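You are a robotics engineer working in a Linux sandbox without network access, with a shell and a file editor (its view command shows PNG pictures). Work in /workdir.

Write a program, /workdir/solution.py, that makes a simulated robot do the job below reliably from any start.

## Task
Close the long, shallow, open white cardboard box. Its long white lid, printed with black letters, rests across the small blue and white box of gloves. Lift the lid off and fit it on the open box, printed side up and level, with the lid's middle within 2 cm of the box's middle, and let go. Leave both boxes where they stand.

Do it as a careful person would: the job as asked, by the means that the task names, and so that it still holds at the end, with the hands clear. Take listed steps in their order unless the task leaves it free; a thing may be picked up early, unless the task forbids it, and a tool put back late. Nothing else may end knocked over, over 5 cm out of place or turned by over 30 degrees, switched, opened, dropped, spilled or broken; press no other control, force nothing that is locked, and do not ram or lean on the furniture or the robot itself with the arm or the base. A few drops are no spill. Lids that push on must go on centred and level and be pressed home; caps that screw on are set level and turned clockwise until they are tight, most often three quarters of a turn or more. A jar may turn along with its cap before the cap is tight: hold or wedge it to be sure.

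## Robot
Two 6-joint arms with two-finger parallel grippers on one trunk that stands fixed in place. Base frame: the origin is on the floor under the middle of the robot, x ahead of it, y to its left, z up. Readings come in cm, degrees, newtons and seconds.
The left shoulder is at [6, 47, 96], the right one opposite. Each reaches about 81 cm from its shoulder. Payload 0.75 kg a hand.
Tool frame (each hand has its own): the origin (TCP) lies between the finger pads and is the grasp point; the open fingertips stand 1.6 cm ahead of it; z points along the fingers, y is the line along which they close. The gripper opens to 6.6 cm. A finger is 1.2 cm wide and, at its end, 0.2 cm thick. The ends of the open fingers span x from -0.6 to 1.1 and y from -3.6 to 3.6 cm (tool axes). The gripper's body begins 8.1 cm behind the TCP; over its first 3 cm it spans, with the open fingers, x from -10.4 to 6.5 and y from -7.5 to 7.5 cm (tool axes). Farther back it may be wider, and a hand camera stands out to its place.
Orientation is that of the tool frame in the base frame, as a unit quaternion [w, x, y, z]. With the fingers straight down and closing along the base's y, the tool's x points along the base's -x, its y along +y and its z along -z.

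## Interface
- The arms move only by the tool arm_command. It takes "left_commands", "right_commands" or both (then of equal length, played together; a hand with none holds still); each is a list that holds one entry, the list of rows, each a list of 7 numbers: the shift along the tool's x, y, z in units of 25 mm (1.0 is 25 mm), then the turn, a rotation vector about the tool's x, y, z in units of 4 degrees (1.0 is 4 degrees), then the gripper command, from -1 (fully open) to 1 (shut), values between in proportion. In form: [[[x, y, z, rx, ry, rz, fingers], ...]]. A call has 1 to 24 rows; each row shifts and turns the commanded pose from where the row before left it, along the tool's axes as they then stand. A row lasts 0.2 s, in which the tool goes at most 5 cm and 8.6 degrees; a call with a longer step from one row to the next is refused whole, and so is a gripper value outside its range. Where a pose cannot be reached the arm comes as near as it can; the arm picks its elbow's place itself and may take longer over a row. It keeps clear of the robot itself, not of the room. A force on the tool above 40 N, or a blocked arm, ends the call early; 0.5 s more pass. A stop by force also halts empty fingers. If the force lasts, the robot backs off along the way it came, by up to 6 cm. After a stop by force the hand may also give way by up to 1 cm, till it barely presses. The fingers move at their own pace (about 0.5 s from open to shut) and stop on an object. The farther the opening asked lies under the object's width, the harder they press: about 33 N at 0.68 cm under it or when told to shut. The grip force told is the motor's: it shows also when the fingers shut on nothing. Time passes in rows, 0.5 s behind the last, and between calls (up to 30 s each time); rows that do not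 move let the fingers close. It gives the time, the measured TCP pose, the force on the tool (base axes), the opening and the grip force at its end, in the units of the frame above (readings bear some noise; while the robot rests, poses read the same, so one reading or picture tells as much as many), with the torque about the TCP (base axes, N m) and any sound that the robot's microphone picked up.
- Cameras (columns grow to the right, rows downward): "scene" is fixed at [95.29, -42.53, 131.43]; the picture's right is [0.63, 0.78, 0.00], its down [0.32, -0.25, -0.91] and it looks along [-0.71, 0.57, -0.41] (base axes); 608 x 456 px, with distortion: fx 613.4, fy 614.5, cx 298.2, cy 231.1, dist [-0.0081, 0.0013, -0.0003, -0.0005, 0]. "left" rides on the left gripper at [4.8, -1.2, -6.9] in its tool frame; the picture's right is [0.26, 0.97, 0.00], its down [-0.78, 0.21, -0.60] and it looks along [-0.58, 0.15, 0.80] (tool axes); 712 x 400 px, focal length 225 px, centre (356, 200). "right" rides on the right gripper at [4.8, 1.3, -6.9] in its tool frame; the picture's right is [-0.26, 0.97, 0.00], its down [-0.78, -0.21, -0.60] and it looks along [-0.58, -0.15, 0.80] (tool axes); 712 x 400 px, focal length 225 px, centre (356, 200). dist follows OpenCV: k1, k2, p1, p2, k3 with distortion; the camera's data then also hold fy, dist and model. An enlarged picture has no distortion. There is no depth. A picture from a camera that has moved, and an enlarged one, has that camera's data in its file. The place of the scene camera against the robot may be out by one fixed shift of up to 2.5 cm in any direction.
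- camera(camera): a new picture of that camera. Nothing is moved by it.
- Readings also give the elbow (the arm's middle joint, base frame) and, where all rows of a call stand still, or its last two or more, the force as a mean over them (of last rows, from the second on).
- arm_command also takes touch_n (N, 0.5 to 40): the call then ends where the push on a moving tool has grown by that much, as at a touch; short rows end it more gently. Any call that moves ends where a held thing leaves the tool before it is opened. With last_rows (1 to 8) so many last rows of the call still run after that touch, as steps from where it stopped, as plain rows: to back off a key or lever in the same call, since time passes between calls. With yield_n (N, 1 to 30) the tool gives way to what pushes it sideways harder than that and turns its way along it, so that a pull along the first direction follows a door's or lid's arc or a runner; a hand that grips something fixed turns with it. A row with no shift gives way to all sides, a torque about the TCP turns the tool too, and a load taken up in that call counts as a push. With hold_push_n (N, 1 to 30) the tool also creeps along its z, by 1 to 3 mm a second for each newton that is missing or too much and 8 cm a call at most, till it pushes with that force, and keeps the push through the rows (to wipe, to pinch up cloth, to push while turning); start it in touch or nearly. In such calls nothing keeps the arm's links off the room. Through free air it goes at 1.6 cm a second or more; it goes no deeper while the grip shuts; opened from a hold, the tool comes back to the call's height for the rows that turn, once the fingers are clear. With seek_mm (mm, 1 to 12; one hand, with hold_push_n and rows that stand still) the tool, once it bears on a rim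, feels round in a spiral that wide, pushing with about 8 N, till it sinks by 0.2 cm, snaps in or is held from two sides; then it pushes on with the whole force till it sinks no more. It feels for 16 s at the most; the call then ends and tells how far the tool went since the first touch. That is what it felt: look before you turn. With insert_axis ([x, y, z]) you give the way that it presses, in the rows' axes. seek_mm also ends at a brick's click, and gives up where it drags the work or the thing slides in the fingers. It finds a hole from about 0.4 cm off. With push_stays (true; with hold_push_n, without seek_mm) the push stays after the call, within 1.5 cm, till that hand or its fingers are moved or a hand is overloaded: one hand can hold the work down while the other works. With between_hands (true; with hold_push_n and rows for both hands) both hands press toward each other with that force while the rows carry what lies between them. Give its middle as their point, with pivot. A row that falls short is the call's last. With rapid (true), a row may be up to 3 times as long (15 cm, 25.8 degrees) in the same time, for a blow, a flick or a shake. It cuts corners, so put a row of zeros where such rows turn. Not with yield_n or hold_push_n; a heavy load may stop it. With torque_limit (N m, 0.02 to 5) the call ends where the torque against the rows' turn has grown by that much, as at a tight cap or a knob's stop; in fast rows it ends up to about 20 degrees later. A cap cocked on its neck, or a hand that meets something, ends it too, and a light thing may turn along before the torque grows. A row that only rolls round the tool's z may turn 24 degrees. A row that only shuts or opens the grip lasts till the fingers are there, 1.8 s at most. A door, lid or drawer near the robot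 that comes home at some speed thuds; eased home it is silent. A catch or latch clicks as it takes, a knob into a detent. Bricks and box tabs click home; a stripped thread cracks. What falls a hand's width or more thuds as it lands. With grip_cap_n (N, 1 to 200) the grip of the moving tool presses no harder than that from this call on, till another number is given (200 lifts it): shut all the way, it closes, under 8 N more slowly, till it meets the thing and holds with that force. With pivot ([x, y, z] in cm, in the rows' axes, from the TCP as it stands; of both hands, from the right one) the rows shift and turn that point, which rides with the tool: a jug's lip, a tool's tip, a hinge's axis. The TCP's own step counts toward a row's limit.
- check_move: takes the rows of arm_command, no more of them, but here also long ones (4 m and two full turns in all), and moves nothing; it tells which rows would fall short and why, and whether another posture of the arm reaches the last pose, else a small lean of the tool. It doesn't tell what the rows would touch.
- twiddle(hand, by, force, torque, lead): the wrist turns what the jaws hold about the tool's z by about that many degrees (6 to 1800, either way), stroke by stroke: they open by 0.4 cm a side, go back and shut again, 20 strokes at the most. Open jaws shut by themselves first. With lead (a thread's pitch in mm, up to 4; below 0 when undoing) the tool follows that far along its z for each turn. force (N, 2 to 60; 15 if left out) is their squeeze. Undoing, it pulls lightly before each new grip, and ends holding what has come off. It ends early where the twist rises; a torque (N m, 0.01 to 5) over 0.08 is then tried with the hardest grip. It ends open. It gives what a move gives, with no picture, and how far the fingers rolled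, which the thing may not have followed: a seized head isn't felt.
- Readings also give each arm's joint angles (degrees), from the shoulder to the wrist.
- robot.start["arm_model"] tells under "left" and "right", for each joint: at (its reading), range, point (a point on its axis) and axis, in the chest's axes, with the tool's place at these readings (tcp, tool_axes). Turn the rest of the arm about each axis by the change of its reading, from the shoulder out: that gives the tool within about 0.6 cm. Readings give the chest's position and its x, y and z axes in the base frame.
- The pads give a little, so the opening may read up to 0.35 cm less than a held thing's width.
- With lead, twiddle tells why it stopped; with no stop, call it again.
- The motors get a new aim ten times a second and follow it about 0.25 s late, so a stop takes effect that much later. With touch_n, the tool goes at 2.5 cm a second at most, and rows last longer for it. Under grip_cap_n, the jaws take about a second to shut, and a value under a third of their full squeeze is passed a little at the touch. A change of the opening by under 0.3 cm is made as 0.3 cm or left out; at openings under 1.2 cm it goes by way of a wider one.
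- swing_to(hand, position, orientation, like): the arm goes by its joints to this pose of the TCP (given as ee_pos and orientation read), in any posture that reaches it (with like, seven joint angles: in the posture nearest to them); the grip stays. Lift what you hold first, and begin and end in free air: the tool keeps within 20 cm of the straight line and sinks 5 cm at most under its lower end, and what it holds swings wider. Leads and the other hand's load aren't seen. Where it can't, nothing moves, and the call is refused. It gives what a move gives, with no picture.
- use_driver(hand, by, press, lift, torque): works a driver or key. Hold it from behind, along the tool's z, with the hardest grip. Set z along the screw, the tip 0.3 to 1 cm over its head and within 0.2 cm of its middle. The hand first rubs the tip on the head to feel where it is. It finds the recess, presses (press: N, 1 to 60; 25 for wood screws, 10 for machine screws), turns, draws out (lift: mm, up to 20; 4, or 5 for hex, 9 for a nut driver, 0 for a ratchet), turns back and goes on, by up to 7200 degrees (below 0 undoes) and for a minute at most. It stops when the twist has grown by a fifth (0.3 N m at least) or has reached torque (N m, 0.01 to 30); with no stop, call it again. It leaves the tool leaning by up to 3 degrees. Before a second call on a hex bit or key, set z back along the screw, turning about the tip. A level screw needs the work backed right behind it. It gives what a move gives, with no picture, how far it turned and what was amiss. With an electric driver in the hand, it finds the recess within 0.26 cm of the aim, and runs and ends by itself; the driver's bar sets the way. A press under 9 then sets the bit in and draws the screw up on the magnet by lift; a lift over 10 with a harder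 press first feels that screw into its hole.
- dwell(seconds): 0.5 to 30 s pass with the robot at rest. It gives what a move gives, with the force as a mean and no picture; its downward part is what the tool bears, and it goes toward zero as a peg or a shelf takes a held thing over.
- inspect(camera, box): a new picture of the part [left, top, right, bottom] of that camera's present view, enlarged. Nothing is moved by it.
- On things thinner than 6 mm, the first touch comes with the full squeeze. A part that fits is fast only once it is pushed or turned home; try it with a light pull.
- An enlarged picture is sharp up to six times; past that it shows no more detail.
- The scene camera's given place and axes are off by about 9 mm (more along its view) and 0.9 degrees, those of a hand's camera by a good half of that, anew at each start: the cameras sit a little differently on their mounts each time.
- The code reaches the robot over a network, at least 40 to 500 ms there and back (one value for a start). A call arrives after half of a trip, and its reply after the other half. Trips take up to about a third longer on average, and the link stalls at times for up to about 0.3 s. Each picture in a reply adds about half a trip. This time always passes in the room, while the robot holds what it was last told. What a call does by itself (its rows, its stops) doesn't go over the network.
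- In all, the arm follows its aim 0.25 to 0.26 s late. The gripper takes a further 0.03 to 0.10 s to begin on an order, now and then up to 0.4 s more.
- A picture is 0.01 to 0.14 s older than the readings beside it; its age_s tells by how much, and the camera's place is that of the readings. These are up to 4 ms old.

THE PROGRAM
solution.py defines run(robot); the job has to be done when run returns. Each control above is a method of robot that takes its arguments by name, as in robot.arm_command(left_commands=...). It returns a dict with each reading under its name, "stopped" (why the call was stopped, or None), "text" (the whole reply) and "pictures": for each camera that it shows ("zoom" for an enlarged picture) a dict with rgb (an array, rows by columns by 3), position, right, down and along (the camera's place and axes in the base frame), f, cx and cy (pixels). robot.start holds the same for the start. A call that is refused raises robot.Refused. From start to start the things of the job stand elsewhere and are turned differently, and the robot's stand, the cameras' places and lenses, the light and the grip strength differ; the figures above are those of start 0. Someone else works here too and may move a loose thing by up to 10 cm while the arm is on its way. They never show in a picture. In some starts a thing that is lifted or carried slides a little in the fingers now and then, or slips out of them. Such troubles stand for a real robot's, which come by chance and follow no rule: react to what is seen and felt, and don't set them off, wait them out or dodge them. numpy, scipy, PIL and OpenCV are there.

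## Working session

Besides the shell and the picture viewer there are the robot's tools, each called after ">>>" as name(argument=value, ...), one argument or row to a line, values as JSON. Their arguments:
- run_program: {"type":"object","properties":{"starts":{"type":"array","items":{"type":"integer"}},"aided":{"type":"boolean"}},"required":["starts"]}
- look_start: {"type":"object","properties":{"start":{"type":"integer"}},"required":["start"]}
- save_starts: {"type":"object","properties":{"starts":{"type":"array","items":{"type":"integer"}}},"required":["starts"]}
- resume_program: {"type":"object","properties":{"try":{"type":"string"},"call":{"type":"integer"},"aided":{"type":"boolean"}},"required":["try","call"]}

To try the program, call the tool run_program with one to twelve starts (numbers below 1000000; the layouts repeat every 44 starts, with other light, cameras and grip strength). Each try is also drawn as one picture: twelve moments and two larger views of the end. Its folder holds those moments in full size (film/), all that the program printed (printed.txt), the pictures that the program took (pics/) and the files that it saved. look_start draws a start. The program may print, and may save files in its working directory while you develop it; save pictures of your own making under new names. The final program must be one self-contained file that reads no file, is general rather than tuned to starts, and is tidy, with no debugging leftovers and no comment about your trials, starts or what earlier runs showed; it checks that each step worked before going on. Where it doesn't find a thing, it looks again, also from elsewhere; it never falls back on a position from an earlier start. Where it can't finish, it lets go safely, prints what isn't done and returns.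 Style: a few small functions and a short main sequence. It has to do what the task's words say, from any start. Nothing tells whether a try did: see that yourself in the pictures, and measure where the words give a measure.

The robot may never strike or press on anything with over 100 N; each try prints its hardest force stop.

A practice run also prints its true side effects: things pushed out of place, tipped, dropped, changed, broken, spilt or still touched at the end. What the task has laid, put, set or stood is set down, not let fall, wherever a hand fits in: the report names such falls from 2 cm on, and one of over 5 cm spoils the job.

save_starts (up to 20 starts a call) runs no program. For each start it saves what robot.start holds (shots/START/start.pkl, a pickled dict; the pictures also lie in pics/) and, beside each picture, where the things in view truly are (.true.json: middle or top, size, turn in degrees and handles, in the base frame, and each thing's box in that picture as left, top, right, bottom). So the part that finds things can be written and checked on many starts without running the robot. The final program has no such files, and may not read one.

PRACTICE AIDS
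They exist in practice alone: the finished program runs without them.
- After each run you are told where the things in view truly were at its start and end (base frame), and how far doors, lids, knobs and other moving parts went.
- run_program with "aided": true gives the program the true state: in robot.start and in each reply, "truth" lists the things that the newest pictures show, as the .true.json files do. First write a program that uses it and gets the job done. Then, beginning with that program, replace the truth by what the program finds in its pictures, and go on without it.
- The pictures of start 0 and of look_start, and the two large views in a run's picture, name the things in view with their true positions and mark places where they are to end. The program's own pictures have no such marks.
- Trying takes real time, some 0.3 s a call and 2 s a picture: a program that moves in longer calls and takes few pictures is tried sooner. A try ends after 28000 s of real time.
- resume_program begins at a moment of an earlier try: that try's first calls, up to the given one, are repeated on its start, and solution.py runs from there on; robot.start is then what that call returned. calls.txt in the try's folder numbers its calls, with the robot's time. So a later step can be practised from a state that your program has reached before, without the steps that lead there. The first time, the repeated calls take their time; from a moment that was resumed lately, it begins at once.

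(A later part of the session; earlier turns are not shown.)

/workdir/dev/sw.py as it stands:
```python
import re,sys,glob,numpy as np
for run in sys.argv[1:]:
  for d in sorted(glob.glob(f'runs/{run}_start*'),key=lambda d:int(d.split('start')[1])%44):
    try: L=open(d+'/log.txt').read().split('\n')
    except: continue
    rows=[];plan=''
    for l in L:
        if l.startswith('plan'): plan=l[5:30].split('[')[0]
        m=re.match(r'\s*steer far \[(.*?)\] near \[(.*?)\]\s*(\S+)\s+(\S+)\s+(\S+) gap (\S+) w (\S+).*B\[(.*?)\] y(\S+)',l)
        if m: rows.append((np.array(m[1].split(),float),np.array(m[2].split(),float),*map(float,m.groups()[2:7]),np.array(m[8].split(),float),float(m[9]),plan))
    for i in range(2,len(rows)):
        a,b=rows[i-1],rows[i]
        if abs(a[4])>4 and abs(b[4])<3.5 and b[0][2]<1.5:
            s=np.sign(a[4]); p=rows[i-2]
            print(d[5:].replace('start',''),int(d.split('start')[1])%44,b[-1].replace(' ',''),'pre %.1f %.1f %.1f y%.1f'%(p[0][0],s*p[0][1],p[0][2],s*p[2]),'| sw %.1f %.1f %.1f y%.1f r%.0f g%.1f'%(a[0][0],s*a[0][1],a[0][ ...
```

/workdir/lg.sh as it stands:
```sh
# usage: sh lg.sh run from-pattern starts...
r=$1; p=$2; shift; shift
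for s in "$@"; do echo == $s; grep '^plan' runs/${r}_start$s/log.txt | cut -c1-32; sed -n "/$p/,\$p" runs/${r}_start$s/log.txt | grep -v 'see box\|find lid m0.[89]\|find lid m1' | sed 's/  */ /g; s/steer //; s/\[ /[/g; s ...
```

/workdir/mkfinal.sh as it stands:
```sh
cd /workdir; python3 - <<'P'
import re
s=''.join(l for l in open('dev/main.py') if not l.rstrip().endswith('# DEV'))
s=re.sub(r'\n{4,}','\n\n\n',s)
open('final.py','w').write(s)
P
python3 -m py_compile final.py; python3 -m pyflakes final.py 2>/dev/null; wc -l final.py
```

>>> run_program(
  starts=[986,898,1037,647,343,1081,1047,1043],
  aided=true,
)

```text
start 986: the program ran to its end; ended at 304 s after 210 calls; force stops 0; side effects: none; picture: runs/082_start986/film.png
truly, at the start (base frame, cm): chart paper box lid middle [49.0, -20.8, 98.2], turned 0.0 degrees; chart paper box middle [46.0, 15.5, 91.6], turned 80.0 degrees; centrifuge speed knob middle [53.1, -51.0, 93.2], turned to 0.0 degrees (shut 0.0, open 270.0); box of nitrile gloves middle [49.0, -20.8, 93.3], turned -90.0 degrees; centrifuge lid middle [67.9, -48.0, 107.6], turned to -0.0 degrees (shut 0.0, open 100.0)
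truly, at the end (base frame, cm): chart paper box lid middle [45.2, 14.6, 91.9], turned 81.0 degrees; chart paper box middle [45.3, 14.5, 91.6], turned 81.0 degrees; box of nitrile gloves middle [49.0, -20.8, 93.3], turned -90.0 degrees
truly, parts that move: centrifuge speed knob turns from 0 (shut) to 270 (open) degrees: 0 at the start, 0 to 0 on the way, 0 at the end; centrifuge lid turns from 0 (shut) to 100 (open) degrees: -0 at the start, -0 to -0 on the way, -0 at the end; centrifuge power button slides from 0 (shut) to 2 (open) mm: -0 at the start, -0 to -0 on the way, -0 at the end
Trouble: the lid has slid in the fingers

start 898: the program ran to its end; ended at 220 s after 131 calls; force stops 0; side effects: none; picture: runs/082_start898/film.png
truly, at the start (base frame, cm): chart paper box lid middle [49.0, -20.8, 98.2], turned 0.0 degrees; chart paper box middle [46.0, 15.5, 91.6], turned 80.0 degrees; box of nitrile gloves middle [49.0, -20.8, 93.3], turned -90.0 degrees; centrifuge speed knob middle [53.1, -51.0, 93.2], turned to 0.0 degrees (shut 0.0, open 270.0)
truly, at the end (base frame, cm): chart paper box lid middle [45.5, 16.2, 91.9], turned 80.0 degrees; chart paper box middle [45.5, 16.3, 91.6], turned 81.0 degrees; box of nitrile gloves middle [49.0, -20.8, 93.3], turned -90.0 degrees; warming bath return hose middle [62.3, 43.0, 128.3]; steel bath lid middle [51.5, 56.0, 120.7], turned -90.0 degrees
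truly, parts that move: centrifuge speed knob turns from 0 (shut) to 270 (open) degrees: 0 at the start, 0 to 0 on the way, 0 at the end; centrifuge lid turns from 0 (shut) to 100 (open) degrees: -0 at the start, -0 to -0 on the way, -0 at the end

start 1037: the program ran to its end; ended at 216 s after 115 calls; force stops 0; side effects: none; picture: runs/082_start1037/film.png
truly, at the start (base frame, cm): chart paper box lid middle [44.0, 0.4, 98.2], turned 0.0 degrees; chart paper box middle [35.8, 31.3, 91.6], turned 164.0 degrees; centrifuge speed knob middle [48.1, -46.0, 93.2], turned to 0.0 degrees (shut 0.0, open 270.0); centrifuge power button middle [48.7, -51.4, 92.6], slid to -0.0 (shut 0.0, open 0.2); centrifuge lid middle [62.9, -43.0, 107.6], turned to -0.0 degrees (shut 0.0, open 100.0); centrifuge middle [63.2, -43.0, 98.0], turned -90.0 degrees; steel bath lid middle [46.5, 61.0, 120.7], turned -90.0 degrees; box of nitrile gloves middle [44.0, 0.4, 93.3], turned -90.0 degrees
truly, at the end (base frame, cm): chart paper box lid middle [36.1, 31.7, 91.9], turned -14.0 degrees; chart paper box middle [36.0, 31.8, 91.6], turned 166.0 degrees; box of nitrile gloves middle [44.0, 0.4, 93.3], turned -90.0 degrees
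truly, parts that move: centrifuge speed knob turns from 0 (shut) to 270 (open) degrees: 0 at the start, 0 to 0 on the way, 0 at the end; centrifuge power button slides from 0 (shut) to 2 (open) mm: -0 at the start, -0 to -0 on the way, -0 at the end; centrifuge lid turns from 0 (shut) to 100 (open) degrees: -0 at the start, -0 to -0 on the way, -0 at the end

start 647: the program ran to its end; ended at 155 s after 111 calls; force stops 0; side effects: none; picture: runs/082_start647/film.png
truly, at the start (base frame, cm): chart paper box lid middle [44.0, 6.5, 98.2], turned 0.0 degrees; chart paper box middle [54.4, 31.3, 91.6], turned -178.0 degrees; centrifuge speed knob middle [48.1, -46.0, 93.2], turned to 0.0 degrees (shut 0.0, open 270.0); centrifuge power button middle [48.7, -51.4, 92.6], slid to -0.0 (shut 0.0, open 0.2); warming bath return hose middle [57.3, 48.0, 128.3]; steel bath lid middle [46.5, 61.0, 120.7], turned -90.0 degrees; centrifuge lid middle [62.9, -43.0, 107.6], turned to -0.0 degrees (shut 0.0, open 100.0); box of nitrile gloves middle [44.0, 6.5, 93.3], turned -90.0 degrees; centrifuge middle [63.2, -43.0, 98.0], turned -90.0 degrees
truly, at the end (base frame, cm): chart paper box lid middle [53.9, 32.0, 91.9], turned 4.0 degrees; chart paper box middle [53.8, 32.0, 91.6], turned -176.0 degrees; box of nitrile gloves middle [44.0, 6.5, 93.3], turned -90.0 degrees; warming bath return hose middle [57.3, 48.0, 128.3]; steel bath lid middle [46.5, 61.0, 120.7], turned -90.0 degrees
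truly, parts that move: centrifuge speed knob turns from 0 (shut) to 270 (open) degrees: 0 at the start, 0 to 0 on the way, 0 at the end; centrifuge power button slides from 0 (shut) to 2 (open) mm: -0 at the start, -0 to -0 on the way, -0 at the end; centrifuge lid turns from 0 (shut) to 100 (open) degrees: -0 at the start, -0 to -0 on the way, -0 at the end

start 343: the program ran to its end; ended at 198 s after 124 calls; force stops 0; side effects: none; picture: runs/082_start343/film.png
truly, at the start (base frame, cm): chart paper box lid middle [40.9, -13.0, 98.2], turned 0.0 degrees; chart paper box middle [35.4, 19.3, 91.6], turned 137.0 degrees; centrifuge power button middle [48.7, -56.4, 92.6], slid to -0.0 (shut 0.0, open 0.2); centrifuge speed knob middle [48.0, -51.0, 93.2], turned to 0.0 degrees (shut 0.0, open 270.0); box of nitrile gloves middle [40.9, -13.0, 93.3], turned -90.0 degrees; centrifuge lid middle [62.9, -48.0, 107.6], turned to -0.0 degrees (shut 0.0, open 100.0); centrifuge middle [63.2, -48.0, 98.0], turned -90.0 degrees
truly, at the end (base frame, cm): chart paper box lid middle [35.9, 19.2, 91.9], turned -42.0 degrees; chart paper box middle [35.8, 19.3, 91.6], turned 138.0 degrees; box of nitrile gloves middle [40.9, -13.0, 93.3], turned -90.0 degrees
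truly, parts that move: centrifuge power button slides from 0 (shut) to 2 (open) mm: -0 at the start, -0 to -0 on the way, -0 at the end; centrifuge speed knob turns from 0 (shut) to 270 (open) degrees: 0 at the start, 0 to 0 on the way, 0 at the end; centrifuge lid turns from 0 (shut) to 100 (open) degrees: -0 at the start, -0 to -0 on the way, -0 at the end

start 1081: the program ran to its end; ended at 183 s after 127 calls; force stops 0; side effects: none; picture: runs/082_start1081/film.png
truly, at the start (base frame, cm): chart paper box lid middle [44.0, 0.4, 98.2], turned 0.0 degrees; chart paper box middle [35.8, 31.3, 91.6], turned 164.0 degrees; centrifuge speed knob middle [48.1, -46.0, 93.2], turned to 0.0 degrees (shut 0.0, open 270.0); centrifuge power button middle [48.7, -51.4, 92.6], slid to -0.0 (shut 0.0, open 0.2); centrifuge lid middle [62.9, -43.0, 107.6], turned to -0.0 degrees (shut 0.0, open 100.0); box of nitrile gloves middle [44.0, 0.4, 93.3], turned -90.0 degrees; centrifuge middle [63.2, -43.0, 98.0], turned -90.0 degrees
truly, at the end (base frame, cm): chart paper box lid middle [35.8, 31.7, 91.9], turned -14.0 degrees; chart paper box middle [35.7, 31.8, 91.6], turned 166.0 degrees; box of nitrile gloves middle [44.0, 0.4, 93.3], turned -90.0 degrees
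truly, parts that move: centrifuge speed knob turns from 0 (shut) to 270 (open) degrees: 0 at the start, 0 to 0 on the way, 0 at the end; centrifuge power button slides from 0 (shut) to 2 (open) mm: -0 at the start, -0 to -0 on the way, -0 at the end; centrifuge lid turns from 0 (shut) to 100 (open) degrees: -0 at the start, -0 to -0 on the way, -0 at the end

start 1047: the program ran to its end; ended at 183 s after 116 calls; force stops 0; side effects: none; picture: runs/082_start1047/film.png
truly, at the start (base frame, cm): chart paper box lid middle [40.9, -13.0, 98.2], turned 0.0 degrees; chart paper box middle [35.4, 19.3, 91.6], turned 137.0 degrees; centrifuge power button middle [48.7, -56.4, 92.6], slid to -0.0 (shut 0.0, open 0.2); centrifuge speed knob middle [48.0, -51.0, 93.2], turned to 0.0 degrees (shut 0.0, open 270.0); box of nitrile gloves middle [40.9, -13.0, 93.3], turned -90.0 degrees; centrifuge lid middle [62.9, -48.0, 107.6], turned to -0.0 degrees (shut 0.0, open 100.0); centrifuge middle [63.2, -48.0, 98.0], turned -90.0 degrees
truly, at the end (base frame, cm): chart paper box lid middle [36.2, 19.1, 91.9], turned -42.0 degrees; chart paper box middle [36.1, 19.2, 91.6], turned 138.0 degrees; box of nitrile gloves middle [40.9, -13.0, 93.3], turned -90.0 degrees
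truly, parts that move: centrifuge power button slides from 0 (shut) to 2 (open) mm: -0 at the start, -0 to -0 on the way, -0 at the end; centrifuge speed knob turns from 0 (shut) to 270 (open) degrees: 0 at the start, 0 to 0 on the way, 0 at the end; centrifuge lid turns from 0 (shut) to 100 (open) degrees: -0 at the start, -0 to -0 on the way, -0 at the end

start 1043: the program ran to its end; ended at 205 s after 113 calls; force stops 0; side effects: none; picture: runs/082_start1043/film.png
truly, at the start (base frame, cm): chart paper box lid middle [44.0, 6.5, 98.2], turned 0.0 degrees; chart paper box middle [54.4, 31.3, 91.6], turned -178.0 degrees; centrifuge speed knob middle [48.1, -46.0, 93.2], turned to 0.0 degrees (shut 0.0, open 270.0); centrifuge power button middle [48.7, -51.4, 92.6], slid to -0.0 (shut 0.0, open 0.2); box of nitrile gloves middle [44.0, 6.5, 93.3], turned -90.0 degrees; centrifuge lid middle [62.9, -43.0, 107.6], turned to -0.0 degrees (shut 0.0, open 100.0); warming bath return hose middle [57.3, 48.0, 128.3]; steel bath lid middle [46.5, 61.0, 120.7], turned -90.0 degrees; centrifuge middle [63.2, -43.0, 98.0], turned -90.0 degrees
truly, at the end (base frame, cm): chart paper box lid middle [54.0, 32.2, 91.9], turned 3.0 degrees; chart paper box middle [54.0, 32.1, 91.6], turned -176.0 degrees; box of nitrile gloves middle [44.0, 6.5, 93.3], turned -90.0 degrees; warming bath return hose middle [57.3, 48.0, 128.3]; steel bath lid middle [46.5, 61.0, 120.7], turned -90.0 degrees; warming bath cord middle [79.2, 26.7, 114.8]
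truly, parts that move: centrifuge speed knob turns from 0 (shut) to 270 (open) degrees: 0 at the start, 0 to 0 on the way, 0 at the end; centrifuge power button slides from 0 (shut) to 2 (open) mm: -0 at the start, -0 to -0 on the way, -0 at the end; centrifuge lid turns from 0 (shut) to 100 (open) degrees: -0 at the start, -0 to -0 on the way, -0 at the end
```

```bash
cd /workdir && python3 dev/sq.py 082 | tail -5; python3 dev/sw.py 082; sh lg.sh 082 "^lifted" 986 | cut -c1-150 | grep -v "^tilt\|find \|near m" | head -24
```

```text
082_898 r 0,-33.75,-1 n0 BAD | z95.0 s36 w6.6 f0 d0.5 b0.0 | z95.0 s36 w6.3 f5 d0.5 b0.0 | z94.9 s28 w6.3 f7 d0.4 b-0.3
8 9
082_898 18 right((0,-45,-1),0) pre 0.3 0.0 -0.5 y1.9 | sw -0.1 0.9 -1.6 y1.8 r7 g0.4 | end -2.2 n2.4 r0 
082_986 18 right((0,-45,-1),0) pre 0.2 -0.2 -0.0 y1.8 | sw 0.0 0.2 -0.1 y0.7 r8 g1.5 | end 0.6 n3.0 r1 <<<
082_986 18 right((3,-45,-1),0) pre 0.5 0.2 -0.3 y2.2 | sw -0.0 1.0 -1.5 y1.8 r7 g0.3 | end -1.5 n2.6 r1 
082_1081 25 left((0,45,1),0) pre 0.4 0.1 -0.3 y2.1 | sw 0.1 1.1 -1.6 y2.0 r7 g0.4 | end -2.2 n2.6 r0 
082_1037 25 left((0,45,1),0) pre 0.4 -0.0 -0.1 y2.0 | sw 0.1 1.1 -1.3 y2.0 r7 g0.1 | end -2.4 n2.5 r1 
082_1043 31 left((0,0,1),0) pre 0.5 0.1 -0.2 y1.9 | sw 0.1 0.6 -1.5 y1.2 r7 g0.6 | end -2.2 n2.5 r-0 
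082_647 31 left((0,15,1),0) pre 0.3 -0.1 -0.3 y1.9 | sw 0.2 0.9 -1.1 y1.7 r7 g0.3 | end -2.5 n2.4 r1 
082_1047 35 left((0,60,1),0) pre 0.3 0.2 -0.4 y2.2 | sw 0.1 0.7 -0.8 y1.6 r7 g0.6 | end -2.1 n2.4 r-0 
082_343 35 left((0,60,1),0) pre 0.4 0.1 -0.2 y2.2 | sw 0.0 0.9 -1.3 y1.7 r7 g0.2 | end -2.2 n2.4 r0 
== 986
plan right ((0, -45, -1), 0) [ 4
plan right ((3, -45, -1), 0) [ 4
lifted 64.9 [32.26 -20.03 102.1] s0 w 3.15 24.5 L[49.3 -21.1 102.3] y-2 t3 z[99.6 104.9] B[46.0 15.5] y80.0
 far [-2.1 -4.61 6.23] near [-2.08 -3.69 6.83] -1.5 1.0 0.9 gap 2.35 w 3.14 bite 2.6 L[49.7 12.1 100.8] y78 t1 z[98.9 102.7] B[46.0 15.5] y80.0
 far [-0.89 -3.11 6.98] near [-0.87 -3.2 5.81] 0.1 -1.9 0.6 gap 0.94 w 3.14 bite 2.8 L[48.9 13.4 100.6] y80 t3 z[98.1 103.2] B[46.0 15.5] y80.0
 far [0.84 -0.67 4.69] near [0.89 -2.23 5.87] 2.5 1.9 7.1 gap 0.60 w 3.14 bite 2.7 L[47.8 15.5 99.5] y82 t5 z[96.8 102.2] B[46.0 15.5] y80.0
stands match=0.74 in_view=0.55
 far [1.02 -0.69 1.65] near [1.39 -2.48 6.51] 2.9 7.8 7.8 gap 1.36 w 3.1 bite 2.5 L[48.1 16.0 98.3] y82 t9 z[93.7 102.9] B[46.0 15.5] y80.0
 far [0.95 -1.18 1.78] near [1.24 -2.35 6.18] 1.9 7.1 7.3 gap 1.05 w 3.1 bite 2.5 L[48.2 15.8 98.2] y82 t8 z[93.9 102.5] B[46.0 15.5] y80.0
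 far [1.01 -1.51 2.42] near [1.23 -2.49 6.32] 1.6 6.2 6.9 gap 0.45 w 3.1 bite 2.5 L[48.4 15.8 98.6] y81 t8 z[94.6 102.6] B[46.0 15.5] y80.0
 far [0.36 -1.04 0.9] near [0.59 -2.27 4.81] 2.0 6.3 7.4 gap 0.60 w 3.1 bite 2.7 L[48.0 15.3 97.1] y82 t8 z[93.0 101.2] B[46.0 15.5] y80.0
 far [0.79 -0.85 0.99] near [1.01 -2.08 4.8] 2.0 6.1 7.2 gap 0.34 w 3.08 bite 2.6 L[47.9 15.7 97.1] y82 t8 z[93.1 101.1] B[46.0 15.5] y80.0
 far [0.24 -0.46 0.15] near [0.46 -1.64 3.95] 1.9 6.1 7.1 gap 0.34 w 3.08 bite 2.7 L[47.4 15.2 96.2] y81 t8 z[92.2 100.3] B[45.9 15.2] y80.0
 far [0.18 -0.17 -0.04] near [0.37 -1.28 3.48] 1.8 5.6 7.7 gap 0.41 w 3.08 bite 2.7 L[47.2 15.2 95.9] y81 t8 z[91.9 99.8] B[45.9 15.2] y80.0
 far [0.02 0.22 -0.08] near [0.13 -0.24 2.7] 0.7 4.5 7.9 gap 1.52 w 3.1 bite 2.8 L[46.4 15.1 95.5] y80 t7 z[91.9 99.0] B[45.5 15.2] y80.0
 far [-0.17 0.34 0.64] near [-0.09 -0.17 2.96] 0.8 3.7 1.1 gap 3.11 w 3.14 bite 2.8 L[46.1 14.9 96.0] y81 t3 z[93.2 98.7] B[45.4 14.9] y80.0
 far [0.38 0.44 -0.04] near [0.56 0.04 3.55] 0.6 5.7 6.9 gap 1.19 w 3.15 bite 2.8 L[46.2 15.6 95.9] y80 t7 z[92.1 99.8] B[45.4 15.0] y80.0
 far [0.4 0.46 -0.16] near [0.6 0.18 3.61] 0.5 6.1 8.1 gap 1.12 w 3.15 bite 2.8 L[46.2 15.6 95.9] y80 t8 z[91.8 99.9] B[45.4 15.0] y80.0
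 far [-0.81 -0.39 -0.12] near [-0.61 0.16 3.6] -0.9 6.0 8.0 gap 1.89 w 3.15 bite 2.8 L[46.4 14.3 95.9] y79 t8 z[91.8 99.9] B[45.7 14.0] y80.0
 far [-0.58 -1.99 1.58] near [-0.36 -1.22 5.44] -1.2 6.2 5.7 gap 3.40 w 3.1 bite 2.7 L[47.8 14.3 97.7] y78 t7 z[93.9 101.5] B[45.7 13.9] y80.0
 far [-1.04 -4.3 6.74] near [-1.02 -3.72 5.71] -0.9 -1.6 0.6 gap 1.40 w 3.1 bite 2.9 L[49.7 13.1 100.5] y79 t3 z[98.0 103.0] B[45.7 13.9] y80.0
back 2.1 118.6 [31.96 -20.18 104.99] s0 w 2.96 25.4 L[48.8 -20.2 103.2] y2 t7 z[99.8 106.7] B[45.7 13.9] y80.0
set back 123.6 [32.13 -20.12 99.13] s2 w 3.08 26.3 L[48.8 -20.7 98.5] y0 t3 z[96.5 100.5] B[45.7 13.9] y80.0
```

```bash
cd /workdir && cp dev/main.py dev/main_082.py && sh mkfinal.sh && cp final.py solution.py && cp final.py final_082.py && grep -c -E "note\(|DEV" solution.py; diff final_073.py solution.py; awk 'length>120' solution.py | wc -l
```

```text
1002 final.py
0
811,812c811,821
<     def check_grip(self):
<         if self.arm.width < LID[2] - 0.45:
---
>     @property
>     def slip(self):
>         return pinch(self.hold) @ self.in_hand
> 
>     @property
>     def droop(self):
>         """How much lower than in a firm pinch the lid's far end hangs, beyond the usual 2 cm."""
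>         return max(0, -self.slip[2, 0] * LID[0] + abs(self.slip[2, 1]) * LID[1] / 2 - 2)
> 
>     def check_grip(self, droop=np.inf):
>         if self.arm.width < LID[2] - 0.45 or self.droop > droop:
818,822c827,829
<         slip = pinch(self.hold) @ self.in_hand
<         droop = max(0, -slip[2, 0] * LID[0] + abs(slip[2, 1]) * LID[1] / 2 - 2)
<         lid = lid @ frame([0, -slip[1, 3], 0])
<         self.arm.rise(104 + droop)
<         self.arm.move(frame([0, 0, droop]) @ raised(lid) @ pinch(self.hold), step=2)
---
>         lid = lid @ frame([0, -self.slip[1, 3], 0])
>         self.arm.rise(104 + self.droop)
>         self.arm.move(frame([0, 0, self.droop]) @ raised(lid) @ pinch(self.hold), step=2)
836,837c843,845
<     carrier.steer(over_box(low, -0.1, -0.9, -2.0), step=0.6)
<     carrier.steer(over_box(low, -0.3, -0.9, -2.2, 7.5, 0))
---
>     carrier.steer(over_box(low, 0.5, -0.1, -1.0), 0.6, 2, step=0.6)
>     carrier.steer(over_box(low, 0.2, -1.1, -2.0), step=0.6)
>     carrier.steer(over_box(low, -0.3, -1.1, -2.2, 7.5, 0))
866a875,880
> def rocking(lid, hold, tool, share=1.0):
>     """The squeeze's stroke, or a share of it: the tool draws back and tips flatter about its fingertips."""
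>     turn = -share * (12 - abs(hold[1]) / 15) * lid[:3, 1]
>     return frame(-share * lid[:3, 0]) @ turned_about(apply(tool, [0, 0, FINGERTIP]), turn)
> 
> 
872,874c886,889
<         path = [viewpoint(lid, hold, 0.7), lid @ straddle(hold), lid @ straddle(hold) @ frame([0, 0, -4])]
<         joints, margin = postures(arm.name, [arm.pose] + path)
<         if margin > 8 and np.abs(joints[0] - arm.joints).max() < 45 and not crowding(path, way.lid, way.box):
---
>         tool = lid @ straddle(hold)
>         path = [viewpoint(lid, hold, 0.7), tool, tool @ frame([0, 0, -4])]
>         joints, margin = postures(arm.name, [arm.pose, *path, rocking(lid, hold, tool) @ tool])
>         if margin > 12 and np.abs(joints[0] - arm.joints).max() < 45 and not crowding(path, way.lid, way.box):
895,897c910
<     tips = apply(arm.pose, [0, 0, FINGERTIP])
<     arm.play([frame(-share * lid[:3, 0]) @ turned_about(tips, -share * (12 - abs(hold[1]) / 15) * lid[:3, 1]) @ arm.aim
<               for share in np.linspace(0, 1, 36)])
---
>     arm.play([rocking(lid, hold, arm.pose, share) @ arm.aim for share in np.linspace(0, 1, 36)])
916a930
>         carrier.check_grip(droop=2)
945c959
<     for squeezes in range(7):
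---
>     for squeezes in range(10):
954c968
<         if squeezes == 6 or norm(lid[:2, 3]) > 3.8:
---
>         if squeezes == 9 or norm(lid[:2, 3]) > 3.8:
0
```

>>> run_program(
  starts=[1100,1101,1102,1103,1104,1105,1106,1107,1108,1109,1110],
)

```text
start 1100: the program ran to its end; ended at 152 s after 106 calls; force stops 0; side effects: none; picture: runs/083_start1100/film.png
truly, at the start (base frame, cm): chart paper box lid middle [54.0, -5.1, 98.2], turned 0.0 degrees; chart paper box middle [44.8, 19.5, 91.6], turned -170.0 degrees; centrifuge power button middle [58.7, -56.4, 92.6], slid to -0.0 (shut 0.0, open 0.2); box of nitrile gloves middle [54.0, -5.1, 93.3], turned -90.0 degrees; centrifuge lid middle [72.9, -48.0, 107.6], turned to -0.0 degrees (shut 0.0, open 100.0); centrifuge middle [73.2, -48.0, 98.0], turned -90.0 degrees
truly, at the end (base frame, cm): chart paper box lid middle [44.7, 19.7, 91.9], turned 11.0 degrees; chart paper box middle [44.6, 19.7, 91.6], turned -169.0 degrees; box of nitrile gloves middle [54.0, -5.1, 93.3], turned -90.0 degrees
truly, parts that move: centrifuge power button slides from 0 (shut) to 2 (open) mm: -0 at the start, -0 to -0 on the way, -0 at the end; centrifuge lid turns from 0 (shut) to 100 (open) degrees: -0 at the start, -0 to -0 on the way, -0 at the end

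start 1101: the program ran to its end; ended at 138 s after 91 calls; force stops 0; side effects: none; picture: runs/083_start1101/film.png
truly, at the start (base frame, cm): chart paper box lid middle [49.0, -12.0, 98.2], turned 0.0 degrees; chart paper box middle [45.3, 19.5, 91.6], turned 13.0 degrees; centrifuge power button middle [53.7, -61.4, 92.6], slid to -0.0 (shut 0.0, open 0.2); centrifuge speed knob middle [53.0, -56.0, 93.2], turned to 0.0 degrees (shut 0.0, open 270.0); centrifuge lid middle [67.9, -53.0, 107.6], turned to -0.0 degrees (shut 0.0, open 100.0); centrifuge middle [68.2, -53.0, 98.0], turned -90.0 degrees; box of nitrile gloves middle [49.0, -12.0, 93.3], turned -90.0 degrees; steel bath lid middle [51.5, 51.0, 120.7], turned -90.0 degrees
truly, at the end (base frame, cm): chart paper box lid middle [45.3, 19.3, 91.9], turned 14.0 degrees; chart paper box middle [45.2, 19.3, 91.6], turned 14.0 degrees; box of nitrile gloves middle [49.0, -12.0, 93.3], turned -90.0 degrees
truly, parts that move: centrifuge power button slides from 0 (shut) to 2 (open) mm: -0 at the start, -0 to -0 on the way, -0 at the end; centrifuge speed knob turns from 0 (shut) to 270 (open) degrees: 0 at the start, 0 to 0 on the way, 0 at the end; centrifuge lid turns from 0 (shut) to 100 (open) degrees: -0 at the start, -0 to -0 on the way, -0 at the end

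start 1102: the program ran to its end; ended at 282 s after 201 calls; force stops 0; side effects: none; picture: runs/083_start1102/film.png
truly, at the start (base frame, cm): chart paper box lid middle [54.0, -9.0, 98.2], turned 0.0 degrees; chart paper box middle [65.2, 16.2, 91.6], turned -5.0 degrees; box of nitrile gloves middle [54.0, -9.0, 93.3], turned -90.0 degrees; centrifuge speed knob middle [58.1, -36.0, 93.2], turned to 0.0 degrees (shut 0.0, open 270.0)
truly, at the end (base frame, cm): chart paper box lid middle [62.4, 16.8, 91.9], turned -7.0 degrees; chart paper box middle [62.3, 16.9, 91.6], turned -7.0 degrees; box of nitrile gloves middle [54.0, -9.0, 93.3], turned -90.0 degrees; centrifuge lid middle [72.9, -33.0, 107.6], turned to -0.0 degrees (shut 0.0, open 100.0); centrifuge speed knob middle [58.1, -36.0, 93.2], turned to 0.0 degrees (shut 0.0, open 270.0)
truly, parts that move: centrifuge speed knob turns from 0 (shut) to 270 (open) degrees: 0 at the start, 0 to 0 on the way, 0 at the end; centrifuge lid turns from 0 (shut) to 100 (open) degrees: -0 at the start, -0 to -0 on the way, -0 at the end; centrifuge power button slides from 0 (shut) to 2 (open) mm: -0 at the start, -0 to -0 on the way, -0 at the end

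start 1103: the program ran to its end; ended at 160 s after 90 calls; force stops 0; side effects: none; picture: runs/083_start1103/film.png
truly, at the start (base frame, cm): chart paper box lid middle [44.3, -13.0, 98.2], turned 0.0 degrees; chart paper box middle [52.2, 20.0, 91.6], turned 28.0 degrees; centrifuge power button middle [53.7, -56.4, 92.6], slid to -0.0 (shut 0.0, open 0.2); centrifuge speed knob middle [53.1, -51.0, 93.2], turned to 0.0 degrees (shut 0.0, open 270.0); box of nitrile gloves middle [44.3, -13.0, 93.3], turned -90.0 degrees; centrifuge lid middle [67.9, -48.0, 107.6], turned to -0.0 degrees (shut 0.0, open 100.0); centrifuge middle [68.2, -48.0, 98.0], turned -90.0 degrees
truly, at the end (base frame, cm): chart paper box lid middle [52.4, 20.5, 91.9], turned 29.0 degrees; chart paper box middle [52.4, 20.5, 91.6], turned 29.0 degrees; box of nitrile gloves middle [44.3, -13.0, 93.3], turned -90.0 degrees
truly, parts that move: centrifuge power button slides from 0 (shut) to 2 (open) mm: -0 at the start, -0 to -0 on the way, -0 at the end; centrifuge speed knob turns from 0 (shut) to 270 (open) degrees: 0 at the start, 0 to 0 on the way, 0 at the end; centrifuge lid turns from 0 (shut) to 100 (open) degrees: -0 at the start, -0 to -0 on the way, -0 at the end

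start 1104: the program ran to its end; ended at 219 s after 136 calls; force stops 0; side effects: none; picture: runs/083_start1104/film.png
truly, at the start (base frame, cm): chart paper box lid middle [44.0, -7.9, 98.2], turned 0.0 degrees; chart paper box middle [39.0, 19.4, 91.6], turned -22.0 degrees; centrifuge power button middle [48.7, -61.4, 92.6], slid to -0.0 (shut 0.0, open 0.2); centrifuge speed knob middle [48.0, -56.0, 93.2], turned to 0.0 degrees (shut 0.0, open 270.0); centrifuge lid middle [62.9, -53.0, 107.6], turned to -0.0 degrees (shut 0.0, open 100.0); centrifuge middle [63.2, -53.0, 98.0], turned -90.0 degrees; box of nitrile gloves middle [44.0, -7.9, 93.3], turned -90.0 degrees; steel bath lid middle [46.5, 51.0, 120.7], turned -90.0 degrees; warming bath return hose middle [57.3, 38.0, 128.3]
truly, at the end (base frame, cm): chart paper box lid middle [40.2, 19.2, 91.9], turned -21.0 degrees; chart paper box middle [40.1, 19.3, 91.6], turned -21.0 degrees; box of nitrile gloves middle [44.0, -7.9, 93.3], turned -90.0 degrees; steel bath lid middle [46.5, 51.0, 120.7], turned -90.0 degrees
truly, parts that move: centrifuge power button slides from 0 (shut) to 2 (open) mm: -0 at the start, -0 to -0 on the way, -0 at the end; centrifuge speed knob turns from 0 (shut) to 270 (open) degrees: 0 at the start, 0 to 0 on the way, 0 at the end; centrifuge lid turns from 0 (shut) to 100 (open) degrees: -0 at the start, -0 to -0 on the way, -0 at the end

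start 1105: the program ran to its end; ended at 181 s after 117 calls; force stops 0; side effects: none; picture: runs/083_start1105/film.png
truly, at the start (base frame, cm): chart paper box lid middle [41.0, -18.0, 98.2], turned 0.0 degrees; chart paper box middle [40.1, 21.8, 91.6], turned 179.0 degrees; centrifuge power button middle [48.7, -61.4, 92.6], slid to -0.0 (shut 0.0, open 0.2); centrifuge speed knob middle [48.0, -56.0, 93.2], turned to 0.0 degrees (shut 0.0, open 270.0); centrifuge lid middle [62.9, -53.0, 107.6], turned to -0.0 degrees (shut 0.0, open 100.0); centrifuge middle [63.2, -53.0, 98.0], turned -90.0 degrees; box of nitrile gloves middle [41.0, -18.0, 93.3], turned -90.0 degrees
truly, at the end (base frame, cm): chart paper box lid middle [40.5, 22.0, 91.9], turned 2.0 degrees; chart paper box middle [40.4, 22.0, 91.6], turned -178.0 degrees; box of nitrile gloves middle [41.0, -18.0, 93.3], turned -90.0 degrees
truly, parts that move: centrifuge power button slides from 0 (shut) to 2 (open) mm: -0 at the start, -0 to -0 on the way, -0 at the end; centrifuge speed knob turns from 0 (shut) to 270 (open) degrees: 0 at the start, 0 to 0 on the way, 0 at the end; centrifuge lid turns from 0 (shut) to 100 (open) degrees: -0 at the start, -0 to -0 on the way, -0 at the end

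start 1106: the program ran to its end; ended at 152 s after 89 calls; force stops 0; side effects: none; picture: runs/083_start1106/film.png
truly, at the start (base frame, cm): chart paper box lid middle [49.0, -13.7, 98.2], turned 0.0 degrees; chart paper box middle [44.0, 12.2, 91.6], turned -159.0 degrees; box of nitrile gloves middle [49.0, -13.7, 93.3], turned -90.0 degrees; steel bath lid middle [51.5, 46.0, 120.7], turned -90.0 degrees
truly, at the end (base frame, cm): chart paper box lid middle [44.3, 12.4, 91.9], turned 22.0 degrees; chart paper box middle [44.2, 12.4, 91.6], turned -158.0 degrees; steel bath lid middle [51.5, 46.0, 120.7], turned -90.0 degrees; warming bath return hose middle [62.3, 33.0, 128.3]; box of nitrile gloves middle [49.0, -13.7, 93.3], turned -90.0 degrees

start 1107: the program ran to its end; ended at 146 s after 97 calls; force stops 0; side effects: none; picture: runs/083_start1107/film.png
truly, at the start (base frame, cm): chart paper box lid middle [59.2, -3.0, 98.2], turned 0.0 degrees; chart paper box middle [51.9, 26.8, 91.6], turned 6.0 degrees; centrifuge speed knob middle [53.1, -41.0, 93.2], turned to 0.0 degrees (shut 0.0, open 270.0); box of nitrile gloves middle [59.2, -3.0, 93.3], turned -90.0 degrees; centrifuge lid middle [67.9, -38.0, 107.6], turned to -0.0 degrees (shut 0.0, open 100.0); centrifuge middle [68.2, -38.0, 98.0], turned -90.0 degrees
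truly, at the end (base frame, cm): chart paper box lid middle [52.5, 26.9, 91.9], turned 9.0 degrees; chart paper box middle [52.5, 26.9, 91.6], turned 9.0 degrees; box of nitrile gloves middle [59.2, -3.0, 93.3], turned -90.0 degrees
truly, parts that move: centrifuge speed knob turns from 0 (shut) to 270 (open) degrees: 0 at the start, 0 to 0 on the way, 0 at the end; centrifuge lid turns from 0 (shut) to 100 (open) degrees: -0 at the start, -0 to -0 on the way, -0 at the end

start 1108: the program ran to its end; ended at 146 s after 99 calls; force stops 0; side effects: none; picture: runs/083_start1108/film.png
truly, at the start (base frame, cm): chart paper box lid middle [49.0, -9.8, 98.2], turned 0.0 degrees; chart paper box middle [44.2, 17.5, 91.6], turned 8.0 degrees; centrifuge power button middle [53.7, -56.4, 92.6], slid to -0.0 (shut 0.0, open 0.2); centrifuge speed knob middle [53.0, -51.0, 93.2], turned to 0.0 degrees (shut 0.0, open 270.0); box of nitrile gloves middle [49.0, -9.8, 93.3], turned -90.0 degrees; centrifuge lid middle [67.9, -48.0, 107.6], turned to -0.0 degrees (shut 0.0, open 100.0); centrifuge middle [68.2, -48.0, 98.0], turned -90.0 degrees
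truly, at the end (base frame, cm): chart paper box lid middle [44.3, 17.5, 91.9], turned 10.0 degrees; chart paper box middle [44.2, 17.6, 91.6], turned 10.0 degrees; box of nitrile gloves middle [49.0, -9.8, 93.3], turned -90.0 degrees
truly, parts that move: centrifuge power button slides from 0 (shut) to 2 (open) mm: -0 at the start, -0 to -0 on the way, -0 at the end; centrifuge speed knob turns from 0 (shut) to 270 (open) degrees: 0 at the start, 0 to 0 on the way, 0 at the end; centrifuge lid turns from 0 (shut) to 100 (open) degrees: -0 at the start, -0 to -0 on the way, -0 at the end

start 1109: the program ran to its end; ended at 270 s after 133 calls; force stops 0; side effects: none; picture: runs/083_start1109/film.png
truly, at the start (base frame, cm): chart paper box lid middle [50.6, -13.0, 98.2], turned 0.0 degrees; chart paper box middle [54.6, 21.8, 91.6], turned -31.0 degrees; box of nitrile gloves middle [50.6, -13.0, 93.3], turned -90.0 degrees; centrifuge lid middle [72.9, -48.0, 107.6], turned to -0.0 degrees (shut 0.0, open 100.0)
truly, at the end (base frame, cm): chart paper box lid middle [56.4, 21.5, 91.9], turned -29.0 degrees; chart paper box middle [56.3, 21.5, 91.6], turned -29.0 degrees; box of nitrile gloves middle [50.6, -13.0, 93.3], turned -90.0 degrees; steel bath lid middle [56.5, 56.0, 120.7], turned -90.0 degrees; warming bath return hose middle [67.3, 43.0, 128.3]
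truly, parts that move: centrifuge lid turns from 0 (shut) to 100 (open) degrees: -0 at the start, -0 to -0 on the way, -0 at the end; centrifuge speed knob turns from 0 (shut) to 270 (open) degrees: 0 at the start, 0 to 0 on the way, 0 at the end; centrifuge power button slides from 0 (shut) to 2 (open) mm: -0 at the start, -0 to -0 on the way, -0 at the end

start 1110: the program ran to its end; ended at 215 s after 123 calls; force stops 0; side effects: none; picture: runs/083_start1110/film.png
truly, at the start (base frame, cm): chart paper box lid middle [49.0, -16.3, 98.2], turned 0.0 degrees; chart paper box middle [50.3, 14.6, 91.6], turned -26.0 degrees; box of nitrile gloves middle [49.0, -16.3, 93.3], turned -90.0 degrees; centrifuge lid middle [67.9, -48.0, 107.6], turned to -0.0 degrees (shut 0.0, open 100.0); centrifuge middle [68.2, -48.0, 98.0], turned -90.0 degrees
truly, at the end (base frame, cm): chart paper box lid middle [50.2, 15.3, 91.9], turned -23.0 degrees; chart paper box middle [50.1, 15.4, 91.6], turned -23.0 degrees; box of nitrile gloves middle [49.0, -16.3, 93.3], turned -90.0 degrees; steel bath lid middle [51.5, 56.0, 120.7], turned -90.0 degrees
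truly, parts that move: centrifuge lid turns from 0 (shut) to 100 (open) degrees: -0 at the start, -0 to -0 on the way, -0 at the end
```

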